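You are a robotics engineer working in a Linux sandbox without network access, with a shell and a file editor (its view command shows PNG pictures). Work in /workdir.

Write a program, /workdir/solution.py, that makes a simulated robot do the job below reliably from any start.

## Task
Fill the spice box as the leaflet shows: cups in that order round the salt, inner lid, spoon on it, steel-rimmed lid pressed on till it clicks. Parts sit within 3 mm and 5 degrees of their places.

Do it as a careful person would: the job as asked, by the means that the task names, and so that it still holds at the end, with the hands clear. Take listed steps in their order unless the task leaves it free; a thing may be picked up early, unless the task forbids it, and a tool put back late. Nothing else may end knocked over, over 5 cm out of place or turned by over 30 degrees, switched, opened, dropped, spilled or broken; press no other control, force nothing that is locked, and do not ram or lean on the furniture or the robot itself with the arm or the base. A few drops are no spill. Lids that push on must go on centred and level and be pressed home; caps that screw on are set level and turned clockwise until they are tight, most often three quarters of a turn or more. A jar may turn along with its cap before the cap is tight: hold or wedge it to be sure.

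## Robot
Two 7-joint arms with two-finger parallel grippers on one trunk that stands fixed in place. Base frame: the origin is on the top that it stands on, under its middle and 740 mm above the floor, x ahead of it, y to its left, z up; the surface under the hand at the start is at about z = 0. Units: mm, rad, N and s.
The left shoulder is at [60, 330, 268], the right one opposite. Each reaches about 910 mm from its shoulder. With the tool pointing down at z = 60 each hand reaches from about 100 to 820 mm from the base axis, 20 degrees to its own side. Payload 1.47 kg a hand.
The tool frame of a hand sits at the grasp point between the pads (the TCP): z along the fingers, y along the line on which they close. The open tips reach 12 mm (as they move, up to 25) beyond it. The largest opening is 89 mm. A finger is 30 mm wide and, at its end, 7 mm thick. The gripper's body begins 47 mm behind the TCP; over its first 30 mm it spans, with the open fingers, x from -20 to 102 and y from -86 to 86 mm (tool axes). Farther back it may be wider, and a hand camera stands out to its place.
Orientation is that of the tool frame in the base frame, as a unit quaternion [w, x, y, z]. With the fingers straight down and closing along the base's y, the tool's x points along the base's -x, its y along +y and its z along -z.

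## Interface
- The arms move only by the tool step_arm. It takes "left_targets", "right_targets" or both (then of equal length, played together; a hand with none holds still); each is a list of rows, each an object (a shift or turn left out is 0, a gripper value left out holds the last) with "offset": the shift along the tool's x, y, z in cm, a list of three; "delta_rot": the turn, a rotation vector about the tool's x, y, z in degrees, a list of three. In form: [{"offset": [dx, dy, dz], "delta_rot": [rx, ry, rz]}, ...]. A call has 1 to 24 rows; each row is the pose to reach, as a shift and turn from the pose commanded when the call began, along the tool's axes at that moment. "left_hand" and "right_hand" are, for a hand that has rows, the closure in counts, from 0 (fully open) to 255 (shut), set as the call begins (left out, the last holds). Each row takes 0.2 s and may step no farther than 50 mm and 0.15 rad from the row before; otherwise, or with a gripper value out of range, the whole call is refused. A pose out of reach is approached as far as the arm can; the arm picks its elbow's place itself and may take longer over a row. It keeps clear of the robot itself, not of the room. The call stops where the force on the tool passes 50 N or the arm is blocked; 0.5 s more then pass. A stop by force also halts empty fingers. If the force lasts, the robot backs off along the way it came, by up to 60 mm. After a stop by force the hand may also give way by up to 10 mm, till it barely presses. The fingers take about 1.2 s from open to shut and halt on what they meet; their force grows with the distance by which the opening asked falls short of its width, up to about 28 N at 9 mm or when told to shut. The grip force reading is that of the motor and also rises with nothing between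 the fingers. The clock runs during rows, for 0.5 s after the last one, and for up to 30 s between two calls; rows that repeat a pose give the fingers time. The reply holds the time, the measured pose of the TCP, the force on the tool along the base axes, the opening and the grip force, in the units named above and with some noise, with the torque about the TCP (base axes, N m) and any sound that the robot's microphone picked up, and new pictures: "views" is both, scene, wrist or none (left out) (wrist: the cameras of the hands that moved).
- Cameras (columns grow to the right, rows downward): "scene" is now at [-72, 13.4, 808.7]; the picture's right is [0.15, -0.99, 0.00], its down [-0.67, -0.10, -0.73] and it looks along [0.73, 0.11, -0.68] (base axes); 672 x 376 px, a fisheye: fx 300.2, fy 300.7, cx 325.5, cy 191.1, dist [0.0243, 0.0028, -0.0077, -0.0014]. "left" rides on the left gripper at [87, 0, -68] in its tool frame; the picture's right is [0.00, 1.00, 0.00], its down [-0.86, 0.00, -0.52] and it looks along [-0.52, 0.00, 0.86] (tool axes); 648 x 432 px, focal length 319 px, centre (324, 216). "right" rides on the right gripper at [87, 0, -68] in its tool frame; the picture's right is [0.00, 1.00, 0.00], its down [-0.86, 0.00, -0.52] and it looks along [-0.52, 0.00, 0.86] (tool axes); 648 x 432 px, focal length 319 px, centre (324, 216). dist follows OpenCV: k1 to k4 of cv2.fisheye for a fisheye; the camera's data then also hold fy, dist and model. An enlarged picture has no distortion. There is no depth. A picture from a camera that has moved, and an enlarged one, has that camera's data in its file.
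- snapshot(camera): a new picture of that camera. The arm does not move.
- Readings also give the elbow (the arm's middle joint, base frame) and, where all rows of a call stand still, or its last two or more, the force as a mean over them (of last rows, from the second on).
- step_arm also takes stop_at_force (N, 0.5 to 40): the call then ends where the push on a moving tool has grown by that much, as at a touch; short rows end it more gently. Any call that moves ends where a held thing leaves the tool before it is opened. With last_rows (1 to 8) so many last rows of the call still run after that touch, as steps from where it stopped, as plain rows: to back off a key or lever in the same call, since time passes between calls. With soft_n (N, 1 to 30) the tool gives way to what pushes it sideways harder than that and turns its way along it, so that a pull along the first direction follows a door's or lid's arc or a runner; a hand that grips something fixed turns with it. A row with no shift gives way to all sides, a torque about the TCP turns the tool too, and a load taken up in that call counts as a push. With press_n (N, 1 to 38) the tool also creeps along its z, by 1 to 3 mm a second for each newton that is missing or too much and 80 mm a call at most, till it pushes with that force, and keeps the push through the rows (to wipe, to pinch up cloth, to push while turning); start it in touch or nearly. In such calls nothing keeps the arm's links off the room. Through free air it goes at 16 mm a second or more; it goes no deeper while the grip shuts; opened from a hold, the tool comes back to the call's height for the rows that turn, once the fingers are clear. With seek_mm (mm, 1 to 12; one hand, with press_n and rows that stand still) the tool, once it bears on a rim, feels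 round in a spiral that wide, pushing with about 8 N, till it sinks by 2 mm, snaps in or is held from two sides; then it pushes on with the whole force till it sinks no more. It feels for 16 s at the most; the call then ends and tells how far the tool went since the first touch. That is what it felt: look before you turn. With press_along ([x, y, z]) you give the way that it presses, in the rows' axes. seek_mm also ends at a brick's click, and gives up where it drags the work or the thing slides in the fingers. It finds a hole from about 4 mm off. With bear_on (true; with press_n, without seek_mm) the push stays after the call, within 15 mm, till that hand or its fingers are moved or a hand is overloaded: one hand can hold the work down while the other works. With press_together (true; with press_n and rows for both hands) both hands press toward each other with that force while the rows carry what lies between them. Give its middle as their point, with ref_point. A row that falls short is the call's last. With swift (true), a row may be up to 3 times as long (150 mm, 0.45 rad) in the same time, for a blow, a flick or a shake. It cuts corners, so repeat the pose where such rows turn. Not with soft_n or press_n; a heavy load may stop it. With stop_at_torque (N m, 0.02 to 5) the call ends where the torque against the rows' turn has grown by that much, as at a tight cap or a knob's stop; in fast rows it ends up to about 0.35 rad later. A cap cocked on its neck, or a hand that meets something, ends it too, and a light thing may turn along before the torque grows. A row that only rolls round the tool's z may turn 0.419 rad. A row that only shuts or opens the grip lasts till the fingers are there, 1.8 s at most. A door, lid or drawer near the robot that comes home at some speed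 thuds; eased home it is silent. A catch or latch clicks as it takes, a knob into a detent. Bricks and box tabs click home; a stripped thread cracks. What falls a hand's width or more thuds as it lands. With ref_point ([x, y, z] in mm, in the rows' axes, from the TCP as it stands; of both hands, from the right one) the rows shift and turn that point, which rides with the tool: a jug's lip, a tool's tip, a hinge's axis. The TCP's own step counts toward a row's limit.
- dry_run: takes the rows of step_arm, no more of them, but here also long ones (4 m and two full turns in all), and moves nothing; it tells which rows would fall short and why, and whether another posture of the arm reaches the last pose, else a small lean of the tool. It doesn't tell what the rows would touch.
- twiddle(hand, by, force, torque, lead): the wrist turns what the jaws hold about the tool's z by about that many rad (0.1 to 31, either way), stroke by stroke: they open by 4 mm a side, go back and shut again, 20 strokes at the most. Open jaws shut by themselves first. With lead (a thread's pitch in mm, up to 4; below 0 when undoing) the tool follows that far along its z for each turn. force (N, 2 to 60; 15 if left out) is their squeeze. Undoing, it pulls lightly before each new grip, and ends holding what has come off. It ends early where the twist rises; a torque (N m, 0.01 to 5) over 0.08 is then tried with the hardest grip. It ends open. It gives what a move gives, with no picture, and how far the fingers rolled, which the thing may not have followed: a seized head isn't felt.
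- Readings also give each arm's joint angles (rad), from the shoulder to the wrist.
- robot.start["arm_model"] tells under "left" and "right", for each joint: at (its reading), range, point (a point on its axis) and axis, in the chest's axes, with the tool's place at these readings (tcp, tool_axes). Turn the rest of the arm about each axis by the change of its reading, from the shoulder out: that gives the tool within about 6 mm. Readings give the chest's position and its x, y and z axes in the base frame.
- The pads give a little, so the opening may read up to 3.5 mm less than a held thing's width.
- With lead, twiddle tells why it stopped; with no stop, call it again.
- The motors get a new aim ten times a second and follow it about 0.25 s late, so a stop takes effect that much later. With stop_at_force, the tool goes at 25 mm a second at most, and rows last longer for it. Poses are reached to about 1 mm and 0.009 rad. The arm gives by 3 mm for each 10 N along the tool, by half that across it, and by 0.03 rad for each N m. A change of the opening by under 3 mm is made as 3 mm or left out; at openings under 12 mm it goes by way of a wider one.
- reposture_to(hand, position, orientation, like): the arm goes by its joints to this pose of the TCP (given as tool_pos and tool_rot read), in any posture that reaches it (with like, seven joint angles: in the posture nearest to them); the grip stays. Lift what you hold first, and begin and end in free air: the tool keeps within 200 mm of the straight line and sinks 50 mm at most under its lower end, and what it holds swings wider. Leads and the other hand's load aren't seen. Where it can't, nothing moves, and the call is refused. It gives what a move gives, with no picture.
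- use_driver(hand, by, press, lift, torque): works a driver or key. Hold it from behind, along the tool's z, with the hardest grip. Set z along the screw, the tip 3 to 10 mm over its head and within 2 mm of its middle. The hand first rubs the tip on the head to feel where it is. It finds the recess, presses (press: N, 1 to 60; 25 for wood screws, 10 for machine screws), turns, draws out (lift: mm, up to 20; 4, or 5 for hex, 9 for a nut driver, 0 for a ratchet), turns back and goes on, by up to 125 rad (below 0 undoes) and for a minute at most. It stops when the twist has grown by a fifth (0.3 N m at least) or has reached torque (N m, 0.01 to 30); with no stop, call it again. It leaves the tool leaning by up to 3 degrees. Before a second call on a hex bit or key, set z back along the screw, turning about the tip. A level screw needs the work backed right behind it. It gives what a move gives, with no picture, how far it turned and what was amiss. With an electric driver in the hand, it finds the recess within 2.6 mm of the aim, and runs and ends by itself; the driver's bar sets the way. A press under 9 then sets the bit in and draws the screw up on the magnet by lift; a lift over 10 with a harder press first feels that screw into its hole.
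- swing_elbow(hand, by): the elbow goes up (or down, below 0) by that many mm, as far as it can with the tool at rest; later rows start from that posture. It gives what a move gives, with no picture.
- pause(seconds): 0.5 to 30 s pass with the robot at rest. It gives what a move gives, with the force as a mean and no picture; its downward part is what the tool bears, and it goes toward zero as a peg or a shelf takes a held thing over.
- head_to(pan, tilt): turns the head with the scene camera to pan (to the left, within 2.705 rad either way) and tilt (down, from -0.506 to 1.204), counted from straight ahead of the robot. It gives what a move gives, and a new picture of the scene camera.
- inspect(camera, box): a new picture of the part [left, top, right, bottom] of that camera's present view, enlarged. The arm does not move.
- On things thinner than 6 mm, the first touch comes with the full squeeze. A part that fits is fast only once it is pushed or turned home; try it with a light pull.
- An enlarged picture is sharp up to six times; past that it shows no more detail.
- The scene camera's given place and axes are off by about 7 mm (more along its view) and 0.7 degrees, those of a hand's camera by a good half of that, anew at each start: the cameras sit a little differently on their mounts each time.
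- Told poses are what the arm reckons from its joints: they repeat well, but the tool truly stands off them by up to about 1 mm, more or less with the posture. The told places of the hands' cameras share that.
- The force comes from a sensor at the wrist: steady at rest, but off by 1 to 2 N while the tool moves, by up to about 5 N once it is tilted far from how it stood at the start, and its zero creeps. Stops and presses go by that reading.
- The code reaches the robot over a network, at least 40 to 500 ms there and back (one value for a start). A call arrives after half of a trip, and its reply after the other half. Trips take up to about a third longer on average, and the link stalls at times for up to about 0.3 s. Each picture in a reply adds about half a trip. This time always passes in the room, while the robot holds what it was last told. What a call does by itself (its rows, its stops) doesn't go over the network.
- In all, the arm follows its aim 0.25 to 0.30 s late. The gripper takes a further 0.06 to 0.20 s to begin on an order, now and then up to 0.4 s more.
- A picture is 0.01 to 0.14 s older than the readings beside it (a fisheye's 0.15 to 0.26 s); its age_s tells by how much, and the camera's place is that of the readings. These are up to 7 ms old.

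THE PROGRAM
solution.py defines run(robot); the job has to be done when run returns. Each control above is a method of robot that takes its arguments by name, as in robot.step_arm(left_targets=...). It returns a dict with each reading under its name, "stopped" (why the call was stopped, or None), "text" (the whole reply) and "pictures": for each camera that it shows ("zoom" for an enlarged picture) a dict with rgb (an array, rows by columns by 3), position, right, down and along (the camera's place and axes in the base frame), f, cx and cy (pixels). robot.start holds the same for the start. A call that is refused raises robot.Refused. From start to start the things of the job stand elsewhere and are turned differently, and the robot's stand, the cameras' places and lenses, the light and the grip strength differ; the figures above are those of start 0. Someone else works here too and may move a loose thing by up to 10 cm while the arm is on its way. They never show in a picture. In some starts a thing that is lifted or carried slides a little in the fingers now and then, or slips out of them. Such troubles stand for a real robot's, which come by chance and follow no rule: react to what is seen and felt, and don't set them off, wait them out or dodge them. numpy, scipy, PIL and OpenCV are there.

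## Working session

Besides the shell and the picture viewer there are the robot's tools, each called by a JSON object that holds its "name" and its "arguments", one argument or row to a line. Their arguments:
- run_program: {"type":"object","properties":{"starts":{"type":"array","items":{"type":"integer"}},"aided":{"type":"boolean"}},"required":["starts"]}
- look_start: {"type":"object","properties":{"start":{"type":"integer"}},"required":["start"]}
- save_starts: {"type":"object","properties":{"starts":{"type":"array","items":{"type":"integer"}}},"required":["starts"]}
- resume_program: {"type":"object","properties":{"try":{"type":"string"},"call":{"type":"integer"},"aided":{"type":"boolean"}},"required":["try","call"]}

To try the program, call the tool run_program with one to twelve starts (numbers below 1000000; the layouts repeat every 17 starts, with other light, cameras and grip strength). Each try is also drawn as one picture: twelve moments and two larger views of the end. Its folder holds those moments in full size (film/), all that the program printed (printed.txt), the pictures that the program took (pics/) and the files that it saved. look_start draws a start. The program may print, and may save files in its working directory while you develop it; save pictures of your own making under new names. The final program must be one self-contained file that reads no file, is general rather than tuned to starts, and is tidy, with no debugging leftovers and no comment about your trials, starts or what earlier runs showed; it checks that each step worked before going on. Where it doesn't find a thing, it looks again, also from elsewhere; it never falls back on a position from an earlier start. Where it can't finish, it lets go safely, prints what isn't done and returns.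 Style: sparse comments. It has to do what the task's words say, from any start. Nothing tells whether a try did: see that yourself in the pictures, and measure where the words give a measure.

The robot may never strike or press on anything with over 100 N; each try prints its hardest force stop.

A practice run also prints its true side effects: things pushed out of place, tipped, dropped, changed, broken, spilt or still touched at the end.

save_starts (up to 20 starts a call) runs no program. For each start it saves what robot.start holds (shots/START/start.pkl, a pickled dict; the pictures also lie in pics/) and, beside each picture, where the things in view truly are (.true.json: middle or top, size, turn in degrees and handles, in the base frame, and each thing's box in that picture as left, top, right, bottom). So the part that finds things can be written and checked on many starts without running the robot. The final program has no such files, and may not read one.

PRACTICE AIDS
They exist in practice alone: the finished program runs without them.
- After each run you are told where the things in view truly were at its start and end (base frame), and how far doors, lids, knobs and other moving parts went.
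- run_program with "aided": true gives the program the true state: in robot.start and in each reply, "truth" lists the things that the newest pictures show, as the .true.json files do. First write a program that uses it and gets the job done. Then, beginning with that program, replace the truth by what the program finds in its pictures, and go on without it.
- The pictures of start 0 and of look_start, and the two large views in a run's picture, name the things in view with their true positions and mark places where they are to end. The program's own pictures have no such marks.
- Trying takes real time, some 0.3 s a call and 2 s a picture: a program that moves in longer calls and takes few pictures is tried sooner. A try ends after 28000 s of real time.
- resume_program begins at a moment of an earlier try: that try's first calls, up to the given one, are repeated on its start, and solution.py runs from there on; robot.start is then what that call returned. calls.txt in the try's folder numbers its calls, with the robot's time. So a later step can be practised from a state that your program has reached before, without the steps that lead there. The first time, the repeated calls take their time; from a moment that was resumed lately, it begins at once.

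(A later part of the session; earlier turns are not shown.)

```bash
cd /workdir && cat build.sh && cat inj.sh && wc -l src/*.py && cat src/a_head.py src/b_arm.py
```

```text
#!/bin/bash
cd /workdir
if [ "$1" = final ]; then cat src/*.py | grep -v '#DBG' > solution.py; else cat src/*.py dbg/rec.py > solution.py; fi
wc -l solution.py
#!/bin/bash
cd /workdir; ./build.sh; echo "P_CUP, P_OTHER, K_RANGE = $1, $2, ($3, $4)" >> solution.py; cat dbg/inject.py >> solution.py
  119 src/a_head.py
   85 src/b_arm.py
  208 src/c_view.py
   83 src/d_things.py
  388 src/e_parts.py
   72 src/f_hand.py
   72 src/g_room.py
   65 src/h_plan.py
  551 src/i_job.py
 1643 total
"""Fill the spice box: nine cups, inner lid, spoon, outer lid. Lengths in mm, angles in degrees."""
import copy
import itertools
from collections import namedtuple
from functools import partial

import cv2
import numpy as np
from scipy.ndimage import gaussian_filter, gaussian_filter1d, map_coordinates, maximum_filter
from scipy.optimize import least_squares, linear_sum_assignment
from scipy.spatial.transform import Rotation

# The leaflet's order, each spice with its well (eighths of a turn from straight ahead; 8 is the middle) and its look:
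# the logarithms of red over green, green over blue, green and graininess.
SPICES = {
    'salt': (8, [0.01, 0.03, 5.27, -4.41]),
    'urad dal': (3, [0.07, 0.17, 5.08, -3.10]),
    'chilli powder': (2, [0.90, 0.10, 3.96, -4.20]),
    'mustard seed': (1, [0.07, 0.01, 3.92, -3.91]),
    'turmeric': (0, [0.32, 1.13, 4.84, -4.24]),
    'coriander seed': (7, [0.19, 0.39, 4.59, -2.67]),
    'cardamom': (6, [-0.15, 0.61, 4.63, -2.99]),
    'red lentil': (5, [0.62, 0.50, 4.49, -3.13]),
    'cumin seed': (4, [0.23, 0.27, 4.23, -3.14]),
}
SPOON_OFFSET, SPOON_WELL = 50.3, 4

UP = np.array([0.0, 0.0, 1.0])
TABLE_MIDDLE, TABLE_HALF = np.array([370.0, 0.0]), np.array([340.0, 720.0])
LEVELS = (-12, -6, 0, 6, 12)  # apparent heights before a camera is calibrated
CAMERA, CAMERA_PITCH = np.array([87.0, 0.0, -68.0]), 31.1
COLUMN, KEEP_OFF, MAST = 56.0, 87.0, 62.0
HOVER, HIGH = 160.0, 330.0

# The parts' sizes; heights count from a part's own foot.
BOARD = 12.0
BOX_RADIUS, BOX_INSIDE, BOX_HEIGHT, TRAY, SEAT = 102.9, 99.7, 50.0, 18.0, 4.0
WELL_RING, WELL_RADIUS = 67.5, 20.8
LID_SHEET, LID_SEAT, WINDOW = 3.0, 40.0, 27.0
LEAFLET_HALF, LEAFLET_DEPTH, LEAFLET_HEIGHT = 210.0, 193.0, 265.0
CUP_HEIGHT, CUP_HOLD, FILL_DEPTH, RIM_HALF = 34.0, 12.0, 8.7, 0.55

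# Doubts in a fit: three shifts and three turns.
UPRIGHT, LEVEL, SEATED = [10, 10, 8, 0.2, 0.2, 1], [10, 10, 6, 1, 1, 12], [10, 10, 1, 1, 1, 10]
RESTING, INVERTED, FREE = [10, 10, 2, 10, 10, 12], [10, 10, 3, 8, 8, 1], [10, 10, 8, 12, 12, 12]


class Trouble(Exception):
    """A step did not work out."""


def unit(v):
    return v / np.maximum(np.linalg.norm(v, axis=-1, keepdims=True), 1e-12)


def heading(angle):
    a = np.radians(angle)
    return np.stack([np.cos(a), np.sin(a), 0 * a], -1)


def bearing(v):
    return np.degrees(np.arctan2(v[..., 1], v[..., 0]))


def wrap(angle, period=360.0):
    return (angle + period / 2) % period - period / 2


def turn(vector):
    return Rotation.from_rotvec(vector, degrees=True).as_matrix()


def turn_of(rot):
    return Rotation.from_matrix(rot).as_rotvec(degrees=True)


def between(a, b):
    return np.degrees(np.arccos(np.clip(np.sum(unit(a) * unit(b), -1), -1, 1)))


def flat(v):
    return np.linalg.norm(np.asarray(v)[..., :2], axis=-1)


def frame(pos, rot=np.eye(3)):
    pose = np.zeros(np.broadcast_shapes(np.shape(pos)[:-1], np.shape(rot)[:-2]) + (4, 4))
    pose[..., :3, :3], pose[..., :3, 3], pose[..., 3, 3] = rot, pos, 1
    return pose


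def shifted(pose, by):
    return frame(by) @ pose


def apply(pose, points):
    return points @ np.swapaxes(pose[..., :3, :3], -1, -2) + pose[..., None, :3, 3]


def tool_frame(side, pitch=0.0):
    """Fingers down and the camera toward `side`; a positive pitch lifts the camera's side."""
    x = heading(side)
    return np.column_stack([x, np.cross(-UP, x), -UP]) @ turn([0, pitch, 0])


def side_of(pose):
    return bearing(pose[..., :3, 1]) + 90


def turned(pose, about, angles):
    """A pose turned about the vertical through a point."""
    return frame(about, turn(np.multiply.outer(angles, UP))) @ shifted(pose, -about)


def backed(pose, by):
    return shifted(pose, -np.asarray(by)[..., None] * pose[..., :3, 2])


def rim_radius(big):
    return 21.5 + 6.0 * big


# ---------------------------------------------------------------- arms

def tip_reach(opening):
    return np.interp(opening, [0, 19, 32, 44, 54, 63, 76, 89], [24.8, 25.4, 25.0, 23.8, 22.4, 20.7, 17.2, 12.4])


class Kinematics:
    def __init__(self, model, chest, chest_axes):
        rot = np.array(chest_axes).T
        self.points = np.array(model['point']) @ rot.T + chest
        self.axes = unit(np.array(model['axis']) @ rot.T)
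        self.tcp = rot @ model['tcp'] + chest
        self.rot = rot @ np.array(model['tool_axes']).T
        self.at = np.array(model['at'])
        self.low, self.high = np.array(model['range']).T
        self.shoulder = self.points[0]
        self.skew = np.cross(np.eye(3)[None], self.axes[:, None])

    def forward(self, q):
        """Joint places, joint axes and tool poses for a batch of postures."""
        rot, shift = np.tile(np.eye(3), (len(q), 1, 1)), np.zeros((len(q), 3))
        points, axes = [], []
        for i, k in enumerate(self.skew):
            points.append(rot @ self.points[i] + shift)
            axes.append(rot @ self.axes[i])
            a = (q[:, i] - self.at[i])[:, None, None]
            rot = rot @ (np.eye(3) + np.sin(a) * k + (1 - np.cos(a)) * (k @ k))
            shift = points[-1] - rot @ self.points[i]
        return np.stack(points, 1), np.stack(axes, 1), rot @ self.tcp + shift, rot @ self.rot

    def solve(self, poses, q, rounds=30):
        """Postures near q that reach the poses, and which of them do."""
        pos, rot = poses[:, :3, 3], poses[:, :3, :3]
        low, high = self.low + 0.06, self.high - 0.06
        for _ in range(rounds):
            points, axes, tcp, now = self.forward(q)
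            spin = Rotation.from_matrix(rot @ now.transpose(0, 2, 1)).as_rotvec()
            error = np.concatenate([(pos - tcp) / 300, spin], 1)
            size = np.linalg.norm(error, axis=1)
            if size.max() < 0.002:
                break
            jac = np.concatenate([np.cross(axes, tcp[:, None] - points) / 300, axes], 2)
            room = np.minimum(q - low, high - q)
            weighted = jac * np.clip(room / 0.4, 0.03, 1)[..., None]
            gram = jac.transpose(0, 2, 1) @ weighted + 5e-4 * np.eye(6)
            error /= np.maximum(1, size / 0.5)[:, None]
            q = np.clip(q + (weighted @ np.linalg.solve(gram, error[..., None]))[..., 0], low, high)
        return q, size < 0.004

    def postures(self, poses, flipped=False):
        """Elbow-up postures for a batch of poses; the flipped wrist works close to the arm's own foot."""
        pos, rot = poses[:, :3, 3], poses[:, :3, :3]
        sense = np.sign(self.axes[0, 2])
        wrist = pos - 240 * rot[:, :, 2] - self.shoulder
        q = np.tile([0, -0.3, 0, 2.7, 2.7, -0.8, 0] if flipped else [0, -0.2, 0, 2.1, 0, 1.1, 0], (len(pos), 1))
        q[:, 0] = sense * np.radians(bearing(wrist))
        roll = sense * np.radians(bearing(wrist) - bearing(rot[:, :, 0]))
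        q[:, 4] *= np.where(roll < 0, -1, 1)
        q[:, 6] = np.clip(roll - q[:, 4], -2.8, 2.8)
        return self.solve(poses, q)

    def strain(self, q):
        """A cost for joints near their ends and for a hand near the arm's own column."""
        room = np.minimum(q - self.low, self.high - q)
        points, _, tcp, rot = self.forward(q)
        balls = np.array([[0, 52, 8, 8], [0, -52, 8, 8], [0, 62, -40, 20], [0, -62, -40, 20], [82, 0, -70, 10],
                          [0, 0, -110, 42], [0, 0, -170, 42], [0, 0, -240, 30]])
        gap = (flat(apply(frame(tcp, rot), balls[:, :3]) - points[:, :1]) - balls[:, 3]).min(1) - KEEP_OFF
        return ((np.clip(1 - room / 0.5, 0, 1) ** 2).sum(1) + np.clip(-q[:, 1] - 0.8, 0, 2) + 0.15 * abs(q[:, 4])
                + 2 * np.clip(1 - gap / 18, 0, 3) ** 2)

    def paths(self, starts, ends, long_way):
        """Straight paths, bent where they would come close to the shoulder; the tool turns the short or the long way round."""
        t = np.linspace(0, 1, 11)[1:, None]
        a, b = starts[:, :3, 3] - self.shoulder, ends[:, :3, 3] - self.shoulder
        line = a + t[..., None] * (b - a)
        radius = np.maximum(flat(line), np.minimum(flat(a) + t * (flat(b) - flat(a)), 240))
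        pos = self.shoulder + radius[..., None] * heading(bearing(line)) + line * UP
        spin = wrap(side_of(ends) - side_of(starts))
        spin -= 360 * np.sign(spin) * long_way
        rest = turn_of(turn(-spin[:, None] * UP) @ ends[:, :3, :3] @ starts[:, :3, :3].transpose(0, 2, 1))
        rot = [turn(k * spin[:, None] * UP) @ turn(k * rest) @ starts[:, :3, :3] for k in t]
        return frame(pos, np.array(rot)).swapaxes(0, 1)
```

```bash
cd /workdir && cat src/c_view.py src/d_things.py
```

```text
# ---------------------------------------------------------------- pictures

def circle(centre, radius, count):
    """A curve: points and tangents, side by side."""
    angles = np.arange(count) * 360 / count
    return np.hstack([centre + radius * heading(angles), heading(angles + 90)])


def segment(a, b, count):
    return np.hstack([np.linspace(a, b, count + 2)[1:-1], np.tile(unit(b - a), (count, 1))])


def sample(image, uv, order=1):
    if image.ndim == 3:
        return np.stack([sample(image[..., c], uv, order) for c in range(image.shape[2])], -1)
    return map_coordinates(image, [uv[..., 1], uv[..., 0]], order=order, mode='constant')


def edge_field(image, blur):
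    """Direction of the local edges as a doubled angle, of length near 1 wherever there is an edge."""
    image = cv2.GaussianBlur(np.sqrt(image + 4), (0, 0), blur)
    gy, gx = np.gradient(image, axis=(0, 1))
    parts = np.dstack([(gx * gx - gy * gy).sum(2), (2 * gx * gy).sum(2), (gx * gx + gy * gy).sum(2)])
    parts = cv2.GaussianBlur(parts, (0, 0), blur)
    return parts[..., :2] / (parts[..., 2:] + 0.03 / blur ** 2)


class View:
    """A hand camera's picture; `mount` is the hand's running estimate of its camera's mounting error."""

    def __init__(self, picture, mount, solids=()):
        self.rgb = picture['rgb'].astype(np.float32)
        self.smooth = cv2.GaussianBlur(self.rgb, (0, 0), 0.7)
        self.size = np.array(self.rgb.shape[1::-1])
        self.f = picture['f']
        self.middle = np.array([picture['cx'], picture['cy']]) - 0.5
        self.told = np.array(picture['position'], float)
        self.told_axes = np.column_stack([picture[k] for k in ('right', 'down', 'along')])
        self.mount = mount
        self.clear = np.zeros(self.rgb.shape[:2], np.uint8)
        self.clear[2:-2, 2:-2] = 1
        for solid in solids:
            self.hide(solid)

    @property
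    def eye(self):
        return self.told + self.told_axes @ self.mount[:3]

    @property
    def axes(self):
        return self.told_axes @ turn(self.mount[3:])

    def project(self, points):
        d = (points - self.eye) @ self.axes
        return self.middle + self.f * d[..., :2] / np.maximum(d[..., 2:], 1)

    def ray(self, uv):
        uv = (np.asarray(uv) - self.middle) / self.f
        return np.concatenate([uv, np.ones_like(uv[..., :1])], -1) @ self.axes.T

    def onto(self, points, z):
        """Where the lines of sight through the points meet the level z."""
        d = points - self.eye
        return self.eye + d * (z - self.eye[2]) / d[..., 2:]

    def scale(self, point):
        return self.f / ((point - self.eye) @ self.axes[:, 2])

    def hide(self, solid):
        solid = solid[(solid - self.eye) @ self.axes[:, 2] > 15]
        if len(solid) > 2:
            cv2.fillConvexPoly(self.clear, cv2.convexHull(self.project(solid).astype(np.int32)), 0)

    def shows(self, points):
        return sample(self.clear, self.project(points), 0) > 0

    def across(self, curve):
        """A curve's pixels and the unit normals there (outward for a circle that faces the camera)."""
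        uv = self.project(curve[:, :3])
        along = unit(self.project(curve[:, :3] + 0.1 * curve[:, 3:]) - uv)
        return uv, along[:, ::-1] * [-1, 1]


class Plan:
    """A view redrawn as a map at the level z, rows along y and columns along x."""

    def __init__(self, view, z, middle, half, cell, blur=1.0):
        self.view, self.z, self.cell = view, z, cell
        self.origin = np.asarray(middle)[:2] - half
        size = (2 * np.broadcast_to(half, 2) / cell).astype(int) + 1
        self.grid = self.place(np.stack(np.meshgrid(*map(np.arange, size)), -1))
        uv = view.project(self.grid).astype(np.float32)
        shrink = abs(view.scale(np.r_[middle[:2], z])) * cell
        image = cv2.GaussianBlur(view.rgb, (0, 0), min(0.4 * shrink, 6)) if shrink > 1.5 else view.rgb
        self.rgb = cv2.remap(image, uv, None, cv2.INTER_LINEAR, borderMode=cv2.BORDER_REPLICATE)
        self.clear = cv2.remap(view.clear, uv, None, cv2.INTER_NEAREST).astype(np.float32)
        self.field = edge_field(self.rgb, blur) * self.clear[..., None]

    @property
    def pale(self):
        return self.rgb.min(2) > 0.78 * self.rgb.max(2)

    def place(self, index):
        xy = self.origin + np.asarray(index) * self.cell
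        return np.concatenate([xy, np.full_like(xy[..., :1], self.z, float)], -1)

    def match(self, curve, anchor, least=0.7):
        """How well the curve follows edges when its anchor is moved to each cell."""
        at = self.view.onto(curve[:, :3], self.z)[:, :2]
        along = unit(self.view.onto(curve[:, :3] + 0.1 * curve[:, 3:], self.z)[:, :2] - at)
        index = np.rint((at - anchor[:2]) / self.cell).astype(int)
        reach = min(abs(index).max(), 400)
        index = np.clip(index, -reach, reach) + reach
        kernel = np.zeros((2 * reach + 1, 2 * reach + 1, 3), np.float32)
        weights = np.c_[along[:, 1] ** 2 - along[:, 0] ** 2, -2 * along.prod(1), np.ones(len(at))]
        np.add.at(kernel, (index[:, 1], index[:, 0]), weights / len(at))
        c, s, seen = (cv2.filter2D(layer, -1, kernel[..., k], borderType=cv2.BORDER_CONSTANT)
                      for k, layer in enumerate((self.field[..., 0], self.field[..., 1], self.clear)))
        return (c + s) / np.maximum(seen, least)

    def mean(self, layer, radius):
        n = int(radius / self.cell)
        disc = (np.hypot(*np.mgrid[-n:n + 1, -n:n + 1]) <= n + 0.3).astype(np.float32)
        seen = cv2.filter2D(self.clear, -1, disc, borderType=cv2.BORDER_CONSTANT)
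        total = cv2.filter2D((layer * self.clear).astype(np.float32), -1, disc, borderType=cv2.BORDER_CONSTANT)
        return total / np.maximum(seen, 0.5 * disc.sum())

    def best(self, score):
        row, column = np.unravel_index(score.argmax(), score.shape)
        return score[row, column], self.grid[row, column]

    def peaks(self, score, least, apart):
        top = (score >= maximum_filter(score, int(2 * apart / self.cell) + 1)) & (score > least)
        return sorted(zip(score[top], self.grid[top]), key=lambda peak: -peak[0])


def find_edges(view, curve, kind, reach):
    """Searches `reach` mm to both sides of a curve.

    kind 0: any step; -1 or 1: darker or brighter outward; between 0 and 1: a pale line of that half width."""
    uv, normal = view.across(curve)
    scale = view.scale(curve[:, :3])
    width = np.maximum(reach * scale, 1.6)
    steps = np.linspace(-1, 1, 33)
    offsets = width[:, None] * steps

    def slope(shift):
        at = uv[:, None] + (offsets + shift)[..., None] * normal[:, None]
        gap = np.maximum(0.6, width / 20)[:, None, None] * normal[:, None]
        return np.sqrt(sample(view.smooth, at + gap) + 4) - np.sqrt(sample(view.smooth, at - gap) + 4)

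    line = (kind > 0) & (kind < 1)
    half = np.where(line, np.maximum(kind * scale, 0.9), 0)[:, None]
    outer = slope(half)
    response = np.where((kind == 0)[:, None], np.sqrt((outer ** 2).mean(2)), outer.mean(2) * kind[:, None])
    if line.any():
        response[line] = ((slope(-half) - outer) @ [0.2, 0.35, 0.45])[line]
    response = gaussian_filter1d(response, 0.8, axis=1)
    rows = np.arange(len(uv))
    peak = (response >= np.roll(response, 1, 1)) & (response >= np.roll(response, -1, 1))
    k = (peak * response / (abs(response) + 0.5) * (1 - 0.4 * steps ** 2)).argmax(1)
    inside = (k > 0) & (k < len(steps) - 1)
    k = np.clip(k, 1, len(steps) - 2)
    a, b, c = (response[rows, k + i] for i in (-1, 0, 1))
    offset = (steps[k] + np.clip((a - c) / np.minimum(a - 2 * b + c, -1e-6) / 2, -1, 1) / 16) * width
    return uv + offset[:, None] * normal, normal / scale[:, None], inside & (b > 0.12)


def support(view, curve, kind, facing):
    """Which points of a curve lie on an edge, and which are in sight."""
    sight = facing & view.shows(curve[:, :3])
    uv, normal, good = find_edges(view, curve, kind, 1.3)
    gap = ((view.project(curve[:, :3]) - uv) * normal).sum(1)
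    return sight & good & (abs(gap) < np.maximum(0.5, 0.7 * np.linalg.norm(normal, axis=1))), sight


def agreement(seen, part=slice(None), least=0.35):
    agree, sight = seen[0][part], seen[1][part]
    return agree.sum() / max(sight.sum(), least * len(sight))


def fit(views, model, start, spread, reaches):
    """Moves a model's parameters till its curves lie on the edges in the views.

    model(x, view) gives the curve, the kind of each edge and which points face the camera."""
    x = np.array(start, float)
    stiff = 1 / np.square(spread)
    for reach in reaches:
        found = []
        for view in views:
            curve, kind, facing = model(x, view)
            uv, normal, good = find_edges(view, curve, kind, reach)
            found.append((view, uv, normal * (good & facing & view.shows(curve[:, :3]))[:, None]))

        def gaps(y):
            return np.concatenate([((view.project(model(y, view)[0][:, :3]) - uv) * normal).sum(1)
                                   for view, uv, normal in found])

        now = gaps(x)
        jac = np.array([gaps(x + 0.01 * e) - now for e in np.eye(len(x))]).T / 0.01
        step = np.zeros(len(x))
        for _ in range(6):
            weighted = jac.T / (max(0.15, reach / 6) ** 2 + (now + jac @ step) ** 2) / 4
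            step = -np.linalg.solve(weighted @ jac + np.diag(stiff), weighted @ now + stiff * (x - start))
        x += step
    return x


# ---------------------------------------------------------------- the box

def wells(box):
    """Middles of the eight wells of the ring and of the salt's, at the tray's level; box is x, y, foot, turn."""
    out = heading(box[3] + 45 * np.arange(8))
    return np.r_[WELL_RING * out, [[0, 0, 0]]] + box[:3] + TRAY * UP


def box_curves(box, view, filled=()):
    """The rim's far side, the edges of the empty wells and the rims of the cups in the others."""
    eye, top = view.eye, box[:3] + BOX_HEIGHT * UP
    rim = circle(top, BOX_RADIUS, 144)
    far = np.sum(unit(rim[:, :3] - eye) * unit(rim[:, :3] - top), 1) > 0.08
    curves, kinds = [rim], [np.zeros(144)]
    tops = wells(box) + (SEAT + CUP_HEIGHT - TRAY) * UP
    for k, well in enumerate(wells(box)):
        big = k == 8
        curves.append(circle(tops[k], rim_radius(big), 32) if k in filled
                      else circle(well, WELL_RADIUS + 6 * big, 32))
        kinds.append(np.full(32, RIM_HALF if k in filled else 0))
    inner = np.vstack(curves[1:])[:, :3]
    open_to_sky = flat(view.onto(inner, top[2]) - top) < BOX_RADIUS - 3
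    for k in filled:
        behind = flat(view.onto(inner, tops[k, 2]) - tops[k]) < rim_radius(k == 8) + 2
        open_to_sky &= ~behind | (np.arange(len(inner)) // 32 == k)
    return np.vstack(curves), np.concatenate(kinds), np.r_[far, open_to_sky]


def fit_box(view, box, filled=(), reach=2.5, lift=0.3):
    reaches = [r for r in (7, 5, 3.5, 2.5) if r <= reach] + [1.5, 1.0]
    box = fit([view], lambda x, view: box_curves(x, view, filled), box, [20, 20, lift, 10], reaches)
    seen = support(view, *box_curves(box, view, filled))
    return min(agreement(seen, slice(144), 0.2), agreement(seen, slice(144, None), 0.2)), box


def find_box(view, filled=(), near=None, levels=(0,)):
    """The box in a view, as (quality, box). `near` is a former box: the search and the turn keep close to it."""
    middle, half = (TABLE_MIDDLE, TABLE_HALF) if near is None else (near[:2], 240)
    places = []
    for level in levels:
        plan = Plan(view, BOARD + BOX_HEIGHT + level, middle, half, 2.0)
        anchor = np.r_[middle, plan.z]
        score = plan.match(circle(anchor, BOX_RADIUS, 240), anchor, 0.5)
        places += [(value, at, BOARD + level) for value, at in plan.peaks(score, 0.15, 12)[:3]]
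    best = 0.0, None
    for _, at, foot in sorted(places, key=lambda p: -p[0])[:8]:
        tray = Plan(view, foot + TRAY, at, 125, 1.0, 1.3)
        guesses = []
        for angle in np.arange(-22.5, 22.5, 3) + (0 if near is None else near[3]):
            curve, _, facing = box_curves(np.r_[at[:2], foot, angle], view, filled)
            facing[:144] = False
            value, place = tray.best(tray.match(curve[facing], at, 0.4) * (flat(tray.grid - at) < 10))
            guesses.append((value, np.r_[place[:2], foot, angle]))
        guess = max(guesses, key=lambda g: g[0])[1]
        best = max(best, fit_box(view, guess, filled, 3.5, 3.0 if len(levels) > 1 else 0.5), key=lambda f: f[0])
        if best[0] > 0.6:
            break
    return best


def calibrate(views, box):
    """Fits a camera's mounting error to several views of the empty box; gives (quality, box)."""
    mount = views[0].mount
    found = [find_box(view, near=box, levels=LEVELS) for view in views]
    marks = [(view, view.project(wells(b))) for view, (quality, b) in zip(views, found) if quality > 0.5]
    if len(marks) < 3:
        return 0.0, box
    start, spread = np.r_[box[[0, 1, 3]], np.zeros(6)], np.array([50, 50, 20, 4, 4, 6, 0.4, 0.4, 0.4])

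    def unpack(x):
        mount[:] = x[3:]
        return np.r_[x[:2], BOARD, x[2]]

    def misfit(x):
        places = wells(unpack(x))
        return np.concatenate([(view.project(places) - uv).ravel() / 2 for view, uv in marks] + [(x - start) / spread])

    views = [view for view, _ in marks]
    x = least_squares(misfit, start).x
    box = unpack(fit(views, lambda x, view: box_curves(unpack(x), view), x, spread / 4, [2.5, 1.5, 1.0, 1.0]))
    return min(agreement(support(view, *box_curves(box, view))) for view in views), box
```

```bash
cd /workdir && cat src/e_parts.py src/f_hand.py
```

```text
# ---------------------------------------------------------------- loose parts

def cone(eye, upper, lower, count):
    """Upper circle, lower circle and flanks of a round body given by two (radius, height), and where its wall shows."""
    (r1, z1), (r0, z0) = upper, lower
    circles = np.vstack([circle(z1 * UP, r1, count), circle(z0 * UP, r0, count // 2)])
    taper = (r1 - r0) / (z1 - z0)
    cos = (r1 + taper * (eye[2] - z1)) / max(flat(eye), 1e-6)
    a, b = heading(bearing(eye) + np.degrees(np.arccos(np.clip(cos, -1, 1))) * np.array([1, -1]))
    flanks = [segment(r0 * a + z0 * UP, r1 * a + z1 * UP, count // 4), segment(r1 * b + z1 * UP, r0 * b + z0 * UP, count // 4)]
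    sight = unit(eye - circles[:, :3])
    wall = (np.sum((np.cross(circles[:, 3:], UP) - taper * UP) * sight, 1) > 0)
    end_on = abs(np.sum(circles[:, 3:] * sight, 1)) > 0.9
    return np.vstack([circles] + flanks), np.r_[wall, np.full(count // 2, cos < 0.75)], np.r_[end_on, np.zeros(count // 2, bool)]


def tilted(tilt, step=360):
    return [turn(tilt * heading(a)) for a in range(0, 360, step)]


class Part:
    """A loose part. Its pose has z along its axis; curves() gives its edges in its own frame, the telling ones first."""
    name = None
    pose = None
    quality = 0.0
    held = boxed = False
    cell, reach = 1.0, 2.5
    enough = 0.5
    view = None
    detours, missed = 0, ()
    raised, drop = 0.0, 0.0  # how far above a floor it may lie, and from how high it may be let go
    skim = 0.0  # up to this height the fingertips may seem to reach into what the part lies on
    slack = 3.0

    @property
    def pos(self):
        return self.pose[:3, 3]

    @property
    def tilt(self):
        return between(self.pose[:3, 2], UP)

    @property
    def lying(self):
        return bool(self.pose[2, 2] < 0.5)

    @property
    def inverted(self):
        return bool(self.pose[2, 2] < -0.7)

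    @property
    def lowest(self):
        return apply(self.pose, self.outline())[:, 2].min()

    @property
    def opening(self):
        return self.width + 20

    def at(self, pose):
        other = copy.copy(self)
        other.pose = pose
        return other

    def edges(self, pose, view):
        curve, kind, facing = self.curves((view.eye - pose[:3, 3]) @ pose[:3, :3])
        return np.hstack([apply(pose, curve[:, :3]), curve[:, 3:] @ pose[:3, :3].T]), kind, facing

    def steering(self, count):
        return np.ones(count, bool)

    def fitted(self, views, spread, reach=2.5, axes=np.eye(3)):
        """A copy moved onto the edges in the views; `spread` is the doubt in its shift and turn along the axes."""
        def pose(x):
            return frame(self.pos + axes @ x[:3], turn(axes @ x[3:]) @ self.pose[:3, :3])

        def model(x, view):
            curve, kind, facing = self.edges(pose(x), view)
            return curve, kind, facing & self.steering(len(curve))

        x = fit(views, model, np.zeros(6), spread, [r for r in (6, 4, 2.5) if r <= reach] + [1.5, 1.0])
        found = self.at(pose(x))
        found.quality = min(found.rate(support(view, *self.edges(found.pose, view))) for view in views)
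        return found

    def in_hand(self, view, axes):
        """The best fit of a held part, which may have slid between the pads."""
        found = []
        for slide in itertools.product((0, -4, 4), (0,), (0, 4, 8)):
            guess = self.at(shifted(self.pose, axes @ slide))
            guess.held = True
            found.append(guess.fitted([view], self.play, 4, axes))
        return max(found, key=lambda part: part.quality - 0.025 * np.linalg.norm(part.pos - self.pos))

    def search(self, view, near, within, floors=(0, BOARD)):
        """The best match within some distance of a point, over the ways in which the part may rest."""
        def merit(part):
            return part.quality + 0.05 * (part.tilt < 1.5) - 0.05 * (36 < part.tilt < 70) - max(floors[0] - 2 - part.lowest, 0) / 40

        anchor = view.onto(near, floors[-1] + 13)
        plan = Plan(view, anchor[2], anchor, within + 1.2 * self.radius + 25, self.cell)
        inside = flat(plan.grid - anchor) < within
        found = []
        if self.pose is not None and flat(view.onto(self.pos, anchor[2]) - anchor) < within:
            found.append(self.fitted([view], FREE, 4))
        for stances, spread in self.stances():
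            for floor in floors:
                scored = []
                for part, rot in stances:
                    height = floor + self.raised * (rot[2, 2] > 0.99) - (part.outline() @ rot[2]).min()
                    curve, _, facing = part.edges(frame(view.onto(anchor, height), rot), view)
                    value, place = plan.best(plan.match(curve[facing], anchor) * inside)
                    scored.append((value, part.at(frame(view.onto(place, height), rot))))
                found += [guess.fitted([view], spread, self.reach) for _, guess in sorted(scored, key=lambda s: -s[0])[:3]]
            if max(map(merit, found)) > 0.88:
                return max(found, key=merit)
        found += [guess.fitted([view], FREE) for guess in max(found, key=merit).lookalikes(view)]
        return max(found, key=merit)

    def lookalikes(self, view):
        """Other poses that show much the same edges: nearer and farther ones."""
        return [self.at(shifted(self.pose, by * unit(view.eye - self.pos))) for by in (-7, 7, 14)]

    def pinches(self, rots, point, depth):
        """Tool poses in the part's frame with the fingertips `depth` past a point."""
        return frame(point - rots[:, :, 2] * (tip_reach(self.width) - depth), rots)

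    def span(self, grip):
        return self.width

    def asides(self):
        """How it may be left on a bare spot, as (cost, number of grips to try, tilts at which it is let go)."""
        return []


class Cup(Part):
    """Its frame lies halfway up its axis."""
    colour = None
    cell = 0.8
    enough = 0.66
    play, entry = [3, 0.5, 3, 1, 4, 1], 18

    def __init__(self, big=None):
        self.big = big
        self.radius = rim_radius(big is not False) + RIM_HALF
        self.width = 2 * self.radius

    @property
    def rim(self):
        return self.pos + CUP_HEIGHT / 2 * self.pose[:3, 2]

    def curves(self, eye):
        radius, top = rim_radius(self.big), CUP_HEIGHT / 2
        mouth = eye[2] - top > 0.1 * np.linalg.norm(eye)
        foot = (radius - 4.2, -top) if between(eye, -UP) < 50 else (radius - 3.4, -16.3)
        ends = ((radius, top), (radius - 2.6, -15.0)) if mouth else ((radius + 0.45, top + 0.7), foot)
        body, facing, end_on = cone(eye, *ends, 64)
        facing[:64] |= mouth
        facing[64:96] |= eye[2] < -top
        fill = circle((top - FILL_DEPTH) * UP, radius - 1.15, 32)
        through = fill[:, :3] + (eye - fill[:, :3]) * FILL_DEPTH / max(eye[2] - top + FILL_DEPTH, 1)
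        kind = np.r_[np.full(64, RIM_HALF * mouth), np.zeros(96)]
        return np.vstack([body, fill]), kind, np.r_[facing & ~end_on, mouth & (flat(through) < radius - 1.5)]

    def steering(self, count):
        return (self.lying or self.held) | (np.arange(count) < 64)

    def rate(self, seen):
        if self.inverted:
            return 0.6 * agreement(seen, slice(64, 96), 0.6) + 0.4 * agreement(seen)
        if self.lying:
            return agreement(seen)
        return 0.7 * agreement(seen, slice(64), 0.6) + 0.3 * agreement(seen, slice(64, None), 0.1)

    def stances(self):
        cups = [Cup(False), Cup(True)] if self.big is None else [self]
        groups = [(tilted(0), UPRIGHT), (tilted(7, 60) + tilted(16, 30) + tilted(27, 20), FREE),
                  (tilted(84, 12), RESTING), (tilted(180), INVERTED)]
        if self.boxed:
            groups += [(tilted(tilt, 15), FREE) for tilt in (55, 115, 145)]
        return [(list(itertools.product(cups, rots)), spread) for rots, spread in groups]

    def lookalikes(self, view):
        """A rim on its own also allows the pose that is mirrored about the line of sight."""
        rot = turn(180 * unit(view.eye - self.rim)) @ self.pose[:3, :3]
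        return super().lookalikes(view) + [self.at(frame(self.rim - CUP_HEIGHT / 2 * rot[:, 2], rot))] * (not self.lying)

    def spots(self, view):
        """Places with edges that run in all directions, away from pale things."""
        plan = Plan(view, 25, TABLE_MIDDLE, TABLE_HALF, 2.0)
        gy, gx = np.gradient(cv2.GaussianBlur(np.log(plan.rgb + 12), (0, 0), 0.8), axis=(0, 1))
        c, s, power = (gx * gx - gy * gy).sum(2), (2 * gx * gy).sum(2), (gx * gx + gy * gy).sum(2)
        c, s, power = (plan.mean(layer / (power + 0.004), 28) for layer in (c, s, power))
        score = gaussian_filter(power - np.hypot(c, s), 3) * (plan.mean(plan.pale, 64) < 0.55) * plan.clear
        return [at for _, at in plan.peaks(score, 0.42, 20)]

    def grips(self):
        """By the rim, straight or pitched about the line on which the fingers close; and their costs.

        A cup that has fallen over can also be taken by its waist or its foot, or between its ends."""
        top, up = CUP_HEIGHT / 2, bearing(self.pose[2, :3])
        if self.inverted:
            ways = list(itertools.product(range(0, 360, 15), (155, -155, 145, -145, 135, -135, 180), (-5,)))
        elif self.lying:
            holds = [(pitch, top) for pitch in range(36, 61, 6)] + list(itertools.product(range(72, 135, 6), (4, -9)))
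            ways = [(up + 90 + 90 * way, way * pitch, height) for way in (1, -1) for pitch, height in holds]
        else:
            pitches = (0, -12, 12, -24, 24, -34) + ((34, -44, 44, -56) if self.tilt > 12 else ())
            ways = [(side, pitch, top) for side in range(0, 360, 15) for pitch in pitches]
        _, pitches, heights = np.array(ways).T
        rots = np.array([tool_frame(side, pitch) for side, pitch, _ in ways])
        grips = self.pinches(rots, heights[:, None] * UP, 9.0 if self.lying else CUP_HOLD)
        costs = np.minimum(abs(pitches), 60) / 15 + (heights < 0)
        if self.lying and not self.inverted:
            ends = [(tool_frame(up + 180 + lean, 90) @ turn([0, 0, roll]), side) for lean in (0, -12, 12, -24, 24)
                    for roll in (90, -90) for side in (1, -1)]
            rots = np.array([rot for rot, _ in ends])
            points = np.array([side * (self.radius - 13) * rot[:, 0] for rot, side in ends])
            grips, costs = np.r_[grips, self.pinches(rots, points, 4)], np.r_[costs, np.full(len(ends), 9)]
        return grips, costs

    def span(self, grip):
        return CUP_HEIGHT if abs(grip[2, 1]) > 0.7 else self.width

    def asides(self):
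        """From a small tilt it drops onto its foot, from a large one onto its side."""
        ways = [(5 + 8 * self.detours, 14, (0, 12, 24)), (10 + 16 * self.detours, 10, (83, 95, 107)), (60, 6, (180,))]
        return ways[:1 + self.lying + self.inverted]

    def posts(self):
        lean = flat(self.pose[:3, 2])
        return [[*self.pos[:2], self.radius + 8 * np.sqrt(lean), self.rim[2] + self.radius * lean]]

    def outline(self):
        top = CUP_HEIGHT / 2 * UP
        return np.vstack([circle(top, self.radius, 12), circle(-top, self.radius - 3.5, 12)])[:, :3]

    def colour_in(self, view):
        """Hue, brightness and graininess of the filling, if enough of it shows past the rim."""
        eye = (view.eye - self.pos) @ self.pose[:3, :3] - (CUP_HEIGHT / 2 - FILL_DEPTH) * UP
        if self.lying or between(eye, UP) > 52:
            return None
        steps = np.arange(-10, 10.1, 0.5)
        grid = np.stack(np.meshgrid(steps, steps, [CUP_HEIGHT / 2 - FILL_DEPTH]), -1)[:, :, 0]
        grid[..., :2] -= FILL_DEPTH / 2 * eye[:2] / eye[2]
        image = np.log(sample(view.smooth, view.project(apply(self.pose, grid))) + 6)
        red, green, blue = np.median(image, axis=(0, 1))
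        grain = gaussian_filter(image.mean(2), 1.5) - gaussian_filter(image.mean(2), 5)
        return np.array([red - green, green - blue, green, np.log(np.median(abs(grain)) + 0.004)])


class Lid(Part):
    """Its frame lies in the middle of its foot."""
    cell, reach = 1.5, 4

    def curves(self, eye):
        knob, facing, _ = cone(eye, *self.knob, 32)
        facing[:32] = ~facing[:32]
        rings = [circle(height * UP, radius, 96) for radius, height, _ in self.rings]
        kind = np.r_[np.ones(len(knob)), np.repeat([r[2] for r in self.rings], 96)]
        return np.vstack([knob] + rings), kind, np.r_[facing, np.ones(96 * len(rings), bool)]

    def steering(self, count):
        return np.arange(count) < 160

    def rate(self, seen):
        return np.sqrt(agreement(seen, slice(64), 0.15) * agreement(seen, slice(64, 160)))

    def stances(self):
        leaning = tilted(6, 45) + tilted(12, 36) + tilted(18, 24) + tilted(24, 20) + tilted(30, 20)
        return [([(self, rot) for rot in rots], spread) for rots, spread in ((tilted(0), LEVEL), (leaning, FREE))]

    def spots(self, view):
        """Dark grey dots of the knob's size, first those in the middle of a large circle."""
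        plan = Plan(view, BOARD + 0.8 * self.height, TABLE_MIDDLE, TABLE_HALF, 2.0)
        red, _, blue = np.log(plan.rgb.transpose(2, 0, 1) + 12)
        dot, tint = plan.mean(blue, self.width / 3), abs(plan.mean(red - blue, self.width / 3))
        steps = np.rint(heading(np.arange(0, 360, 30))[:, :2] * self.width / plan.cell).astype(int)
        around = np.sort([np.roll(dot, step, (0, 1)) for step in steps], 0)[1]
        knob = (around - dot - tint) * (plan.mean(plan.clear, self.width) > 0.99)
        anchor = np.r_[view.eye[:2], plan.z]
        ring = maximum_filter(plan.match(circle(anchor, self.rings[-1][0], 240), anchor, 0.5), 15)
        score = (knob > 0.03) * (ring + 0.2 * np.tanh(knob / 0.2))
        return [at - 0.8 * self.height * UP for _, at in plan.peaks(score, 0.05, 30)[:6]]

    def grips(self):
        rots = np.array([tool_frame(side) for side in range(0, 360, 20)])
        return self.pinches(rots, self.height * UP, self.depth), np.zeros(len(rots))

    def posts(self):
        x, y, z = self.pos
        edge = self.rings[0][1] + 1 + self.radius * flat(self.pose[:3, 2])
        return [[x, y, self.radius, z + edge], [x, y, self.width / 2, z + self.height]]

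    def outline(self):
        return circle(0, self.radius, 24)[:, :3]


class InnerLid(Lid):
    name, radius, width, height, depth = 'inner lid', 98.5, 18.0, 21.0, 14.0
    play, entry = [3, 0.5, 3, 0.5, 1, 0.5], 18
    knob, rings = ((9.0, 19.6), (8.0, 4.5)), [(98.5, 8.0, 0)]

    def rate(self, seen):
        """The clear sheet hardly shows against the box, only the knob."""
        covering = self.boxed and self.pos[2] < 70 and self.tilt < 6
        return max(super().rate(seen), 0.8 * covering * agreement(seen, slice(64), 0.15))


class OuterLid(Lid):
    name, radius, width, height, depth = 'steel-rimmed lid', 107.0, 28.3, 48.0, 18.0
    play, entry = [3, 0.7, 3, 1, 2, 1], 14
    knob, rings = ((14.0, 45.2), (13.2, 28.0)), [(94.0, 24.8, 1), (105.0, 24.5, -1)]


class Spoon(Part):
    """Its frame lies in the middle of its underside, x toward the bowl."""
    name, radius, width, height = 'spoon', 41.0, 9.0, 11.0
    entry, skim, slack, raised, drop = 10, 10.0, 2.0, 4.0, 12.0
    bowl = np.array([29.0, 0, 0])

    @property
    def opening(self):
        return self.width + (18 if self.lying else 11)

    def curves(self, eye):
        """The outlines of the bowl and the handle, then the bowl's floor, which tells which side is up."""
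        bowl, outside, _ = cone(eye - self.bowl, (12.1, 11.2), (10.0, 0.0), 32)
        outside[:48] ^= np.repeat([eye[2] > self.height, eye[2] < 0], [32, 16])
        if between(eye, UP) < 55:
            outside = np.arange(64) < 32
        outside[:48] &= bowl[:48, 0] > -9
        out = unit(np.cross([1, 0, 0], eye))
        a, b = 2.2 * UP + np.outer([1, -1], 1.1 * out + [0, 3.3, 0.8] * np.tanh(8 * out))
        tail, neck, face = np.array([[-40.6, 0, 0], [17, 0, 0], [0, 0, 2 * np.tanh(4 * unit(eye)[2])]])
        handle = [segment(a + neck, a + tail, 18), segment(a + tail + face, b + tail + face, 12), segment(b + tail, b + neck, 18)]
        floor = circle(3.2 * UP, 9.0, 24) if eye[2] > 0 else circle(0, 10.0, 24)
        shift = np.r_[self.bowl, 0, 0, 0]
        curves = np.vstack([bowl + shift, *handle, floor + shift])
        through = flat(curves[:, :3] + (eye - curves[:, :3]) * 8 / max(eye[2], 1) - self.bowl)
        sight = through[112:] < 10.3 if eye[2] > 0 else np.full(24, between(eye, -UP) < 60)
        return curves, np.zeros(136), np.r_[outside, through[64:112] > 12.5, sight]

    def rate(self, seen):
        """Bowl up it shows far better than in any other way, so a poor match counts for less then."""
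        shares = [agreement(seen, slice(a, b), 0.25) for a, b in ((0, 64), (64, 112), (112, 136))]
        share = np.average(shares, weights=[2, 2, seen[1][112:].sum() > 5])
        return share if self.lying else min(share, 2 * share - 0.8)

    def stances(self):
        groups = [(np.eye(3), LEVEL)] + [(turn([0, -6, 0]) @ turn([roll, 0, 0]), RESTING) for roll in (82, -82, 180)]
        return [([(self, turn(a * UP) @ rot) for a in range(0, 360, 5)], spread) for rot, spread in groups]

    def in_hand(self, view, axes):
        """The fingers hide too much of it; it is measured once it lies on the lid."""
        return self

    def spots(self, view):
        """Middles of long brass-coloured patches."""
        plan = Plan(view, 25, TABLE_MIDDLE, TABLE_HALF, 1.5)
        red, green, blue = plan.rgb.transpose(2, 0, 1) + 6
        brass = (green > 1.5 * blue) & (red > green) & (red < 1.6 * green) & (plan.clear > 0)
        outlines = cv2.findContours(brass.astype(np.uint8), cv2.RETR_EXTERNAL, cv2.CHAIN_APPROX_NONE)[0]
        boxes = [cv2.minAreaRect(outline)[:2] for outline in outlines]
        return [plan.place(at) for at, size in boxes if 50 < max(size) * plan.cell < 140]

    def grips(self):
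        """By the handle's edges; one that lies on its side by the bowl."""
        rots = np.array([tool_frame(0), tool_frame(180)])
        if self.inverted:
            grips = [self.pinches(turn([0, pitch, 0]) @ rots, [-8, 0, -5], 0) for pitch in (132, 126)]
        elif self.lying:
            roll = -90 * np.sign(self.pose[2, 1])
            grips = [self.pinches(turn([roll, 0, 0]) @ rots, self.bowl + [x, 0, self.height / 2], 2) for x in (3, 11)]
        else:
            grips = [self.pinches(rots, [x, 0, 0], 2.5) for x in (0, -14, -28)]
        return np.concatenate(grips), np.ravel([[2 * k, 2 * k + 1] for k in range(len(grips))])

    def asides(self):
        return [(0, 4, (72, 80) if self.inverted else (50, 58))] * self.lying

    def posts(self):
        return [[x, y, 14, z + self.height] for x, y, z in apply(self.pose, np.outer([-1, 0, 1], self.bowl))]

    def outline(self):
        return np.vstack([circle(self.bowl, 10.3, 8)[:, :3], circle(self.bowl + self.height * UP, 12, 8)[:, :3],
                          [[-41, -4.5, 0], [-41, 4.5, 0]]])


# ---------------------------------------------------------------- hands

def finger_solids(opening):
    """Corners of the fingers and their links, in the tool's frame."""
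    tip, gap = tip_reach(opening), opening / 2
    finger = [[x, gap + y, z] for x in (-16, 16) for y, z in ((-1, tip + 1), (8, tip + 1), (15, tip - 12), (15, tip - 42), (-1, tip - 42))]
    link = [[x, y, z] for x in (-15, 15) for y, z in ((gap - 2, tip - 36), (gap + 26, tip - 36), (gap + 42, -50), (10, -55))]
    return [np.array(solid) * [1, side, 1] for solid in (finger, link) for side in (1, -1)]


class Hand:
    def __init__(self, robot, name):
        self.robot, self.name = robot, name
        start = robot.start
        self.kin = Kinematics(start['arm_model'][name], np.array(start['chest position']), start['chest axes'])
        self.mount = np.zeros(6)
        self.clicked = False
        self.read(start)

    def read(self, reply):
        w, x, y, z = reply[self.name + '_tool_rot']
        self.pose = frame(reply[self.name + '_tool_pos'], Rotation.from_quat([x, y, z, w]).as_matrix())
        self.q = np.array(reply[self.name + '_joint angles'])
        self.width = reply[self.name + '_grip_width']
        self.reply = reply
        self.clicked |= any(line.startswith('heard') and ('snap' in line or 'click' in line)
                            for line in reply.get('text', '').splitlines())
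        return reply

    def rows(self, poses):
        local = np.linalg.inv(self.pose) @ poses
        return {self.name + '_targets': [{'offset': (p[:3, 3] / 10).tolist(), 'delta_rot': turn_of(p[:3, :3]).tolist()}
                                         for p in local]}

    def reaches(self, poses):
        return 'fall short' not in self.robot.dry_run(**self.rows(poses))['text']

    def follow(self, poses, step=45.0, opening=None, **options):
        """Goes through the poses in straight lines; gives the reason if it was stopped."""
        dense, last = [], self.pose
        for pose in poses:
            shift, spin = pose[:3, 3] - last[:3, 3], turn_of(pose[:3, :3] @ last[:3, :3].T)
            count = int(max(np.linalg.norm(shift) / step, np.linalg.norm(spin) / 7.5)) + 1
            dense += [frame(last[:3, 3] + t * shift, turn(t * spin) @ last[:3, :3]) for t in np.arange(1, count + 1) / count]
            last = pose
        if opening is not None:
            options[self.name + '_hand'] = int(np.clip((88.7 - opening) / 0.349, 0, 255))
        for part in np.array_split(np.array(dense), (len(dense) + 21) // 22):
            if self.read(self.robot.step_arm(**self.rows(part), **options))['stopped']:
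                return self.reply['stopped']

    def grip(self, opening):
        self.follow([self.pose], opening=opening)

    def jump(self, pose, like):
        x, y, z, w = Rotation.from_matrix(pose[:3, :3]).as_quat().tolist()
        self.read(self.robot.reposture_to(hand=self.name, position=pose[:3, 3].tolist(), orientation=[w, x, y, z],
                                          like=like.tolist()))

    def view(self, picture):
        return View(picture, self.mount, [apply(self.pose, solid) for solid in finger_solids(self.width)])

    def look(self):
        return self.view(self.robot.snapshot(camera=self.name)['pictures'][self.name])

    def zoom(self, view, point, radius):
        half = np.clip(radius * view.scale(point), view.size[1] / 12, view.size[1] / 2) * view.size / view.size[1]
        middle = np.clip(view.project(point), half, view.size - half)
        box = np.rint(np.r_[middle - half, middle + half]).astype(int).tolist()
        return self.view(self.robot.inspect(camera=self.name, box=box)['pictures']['zoom'])
```

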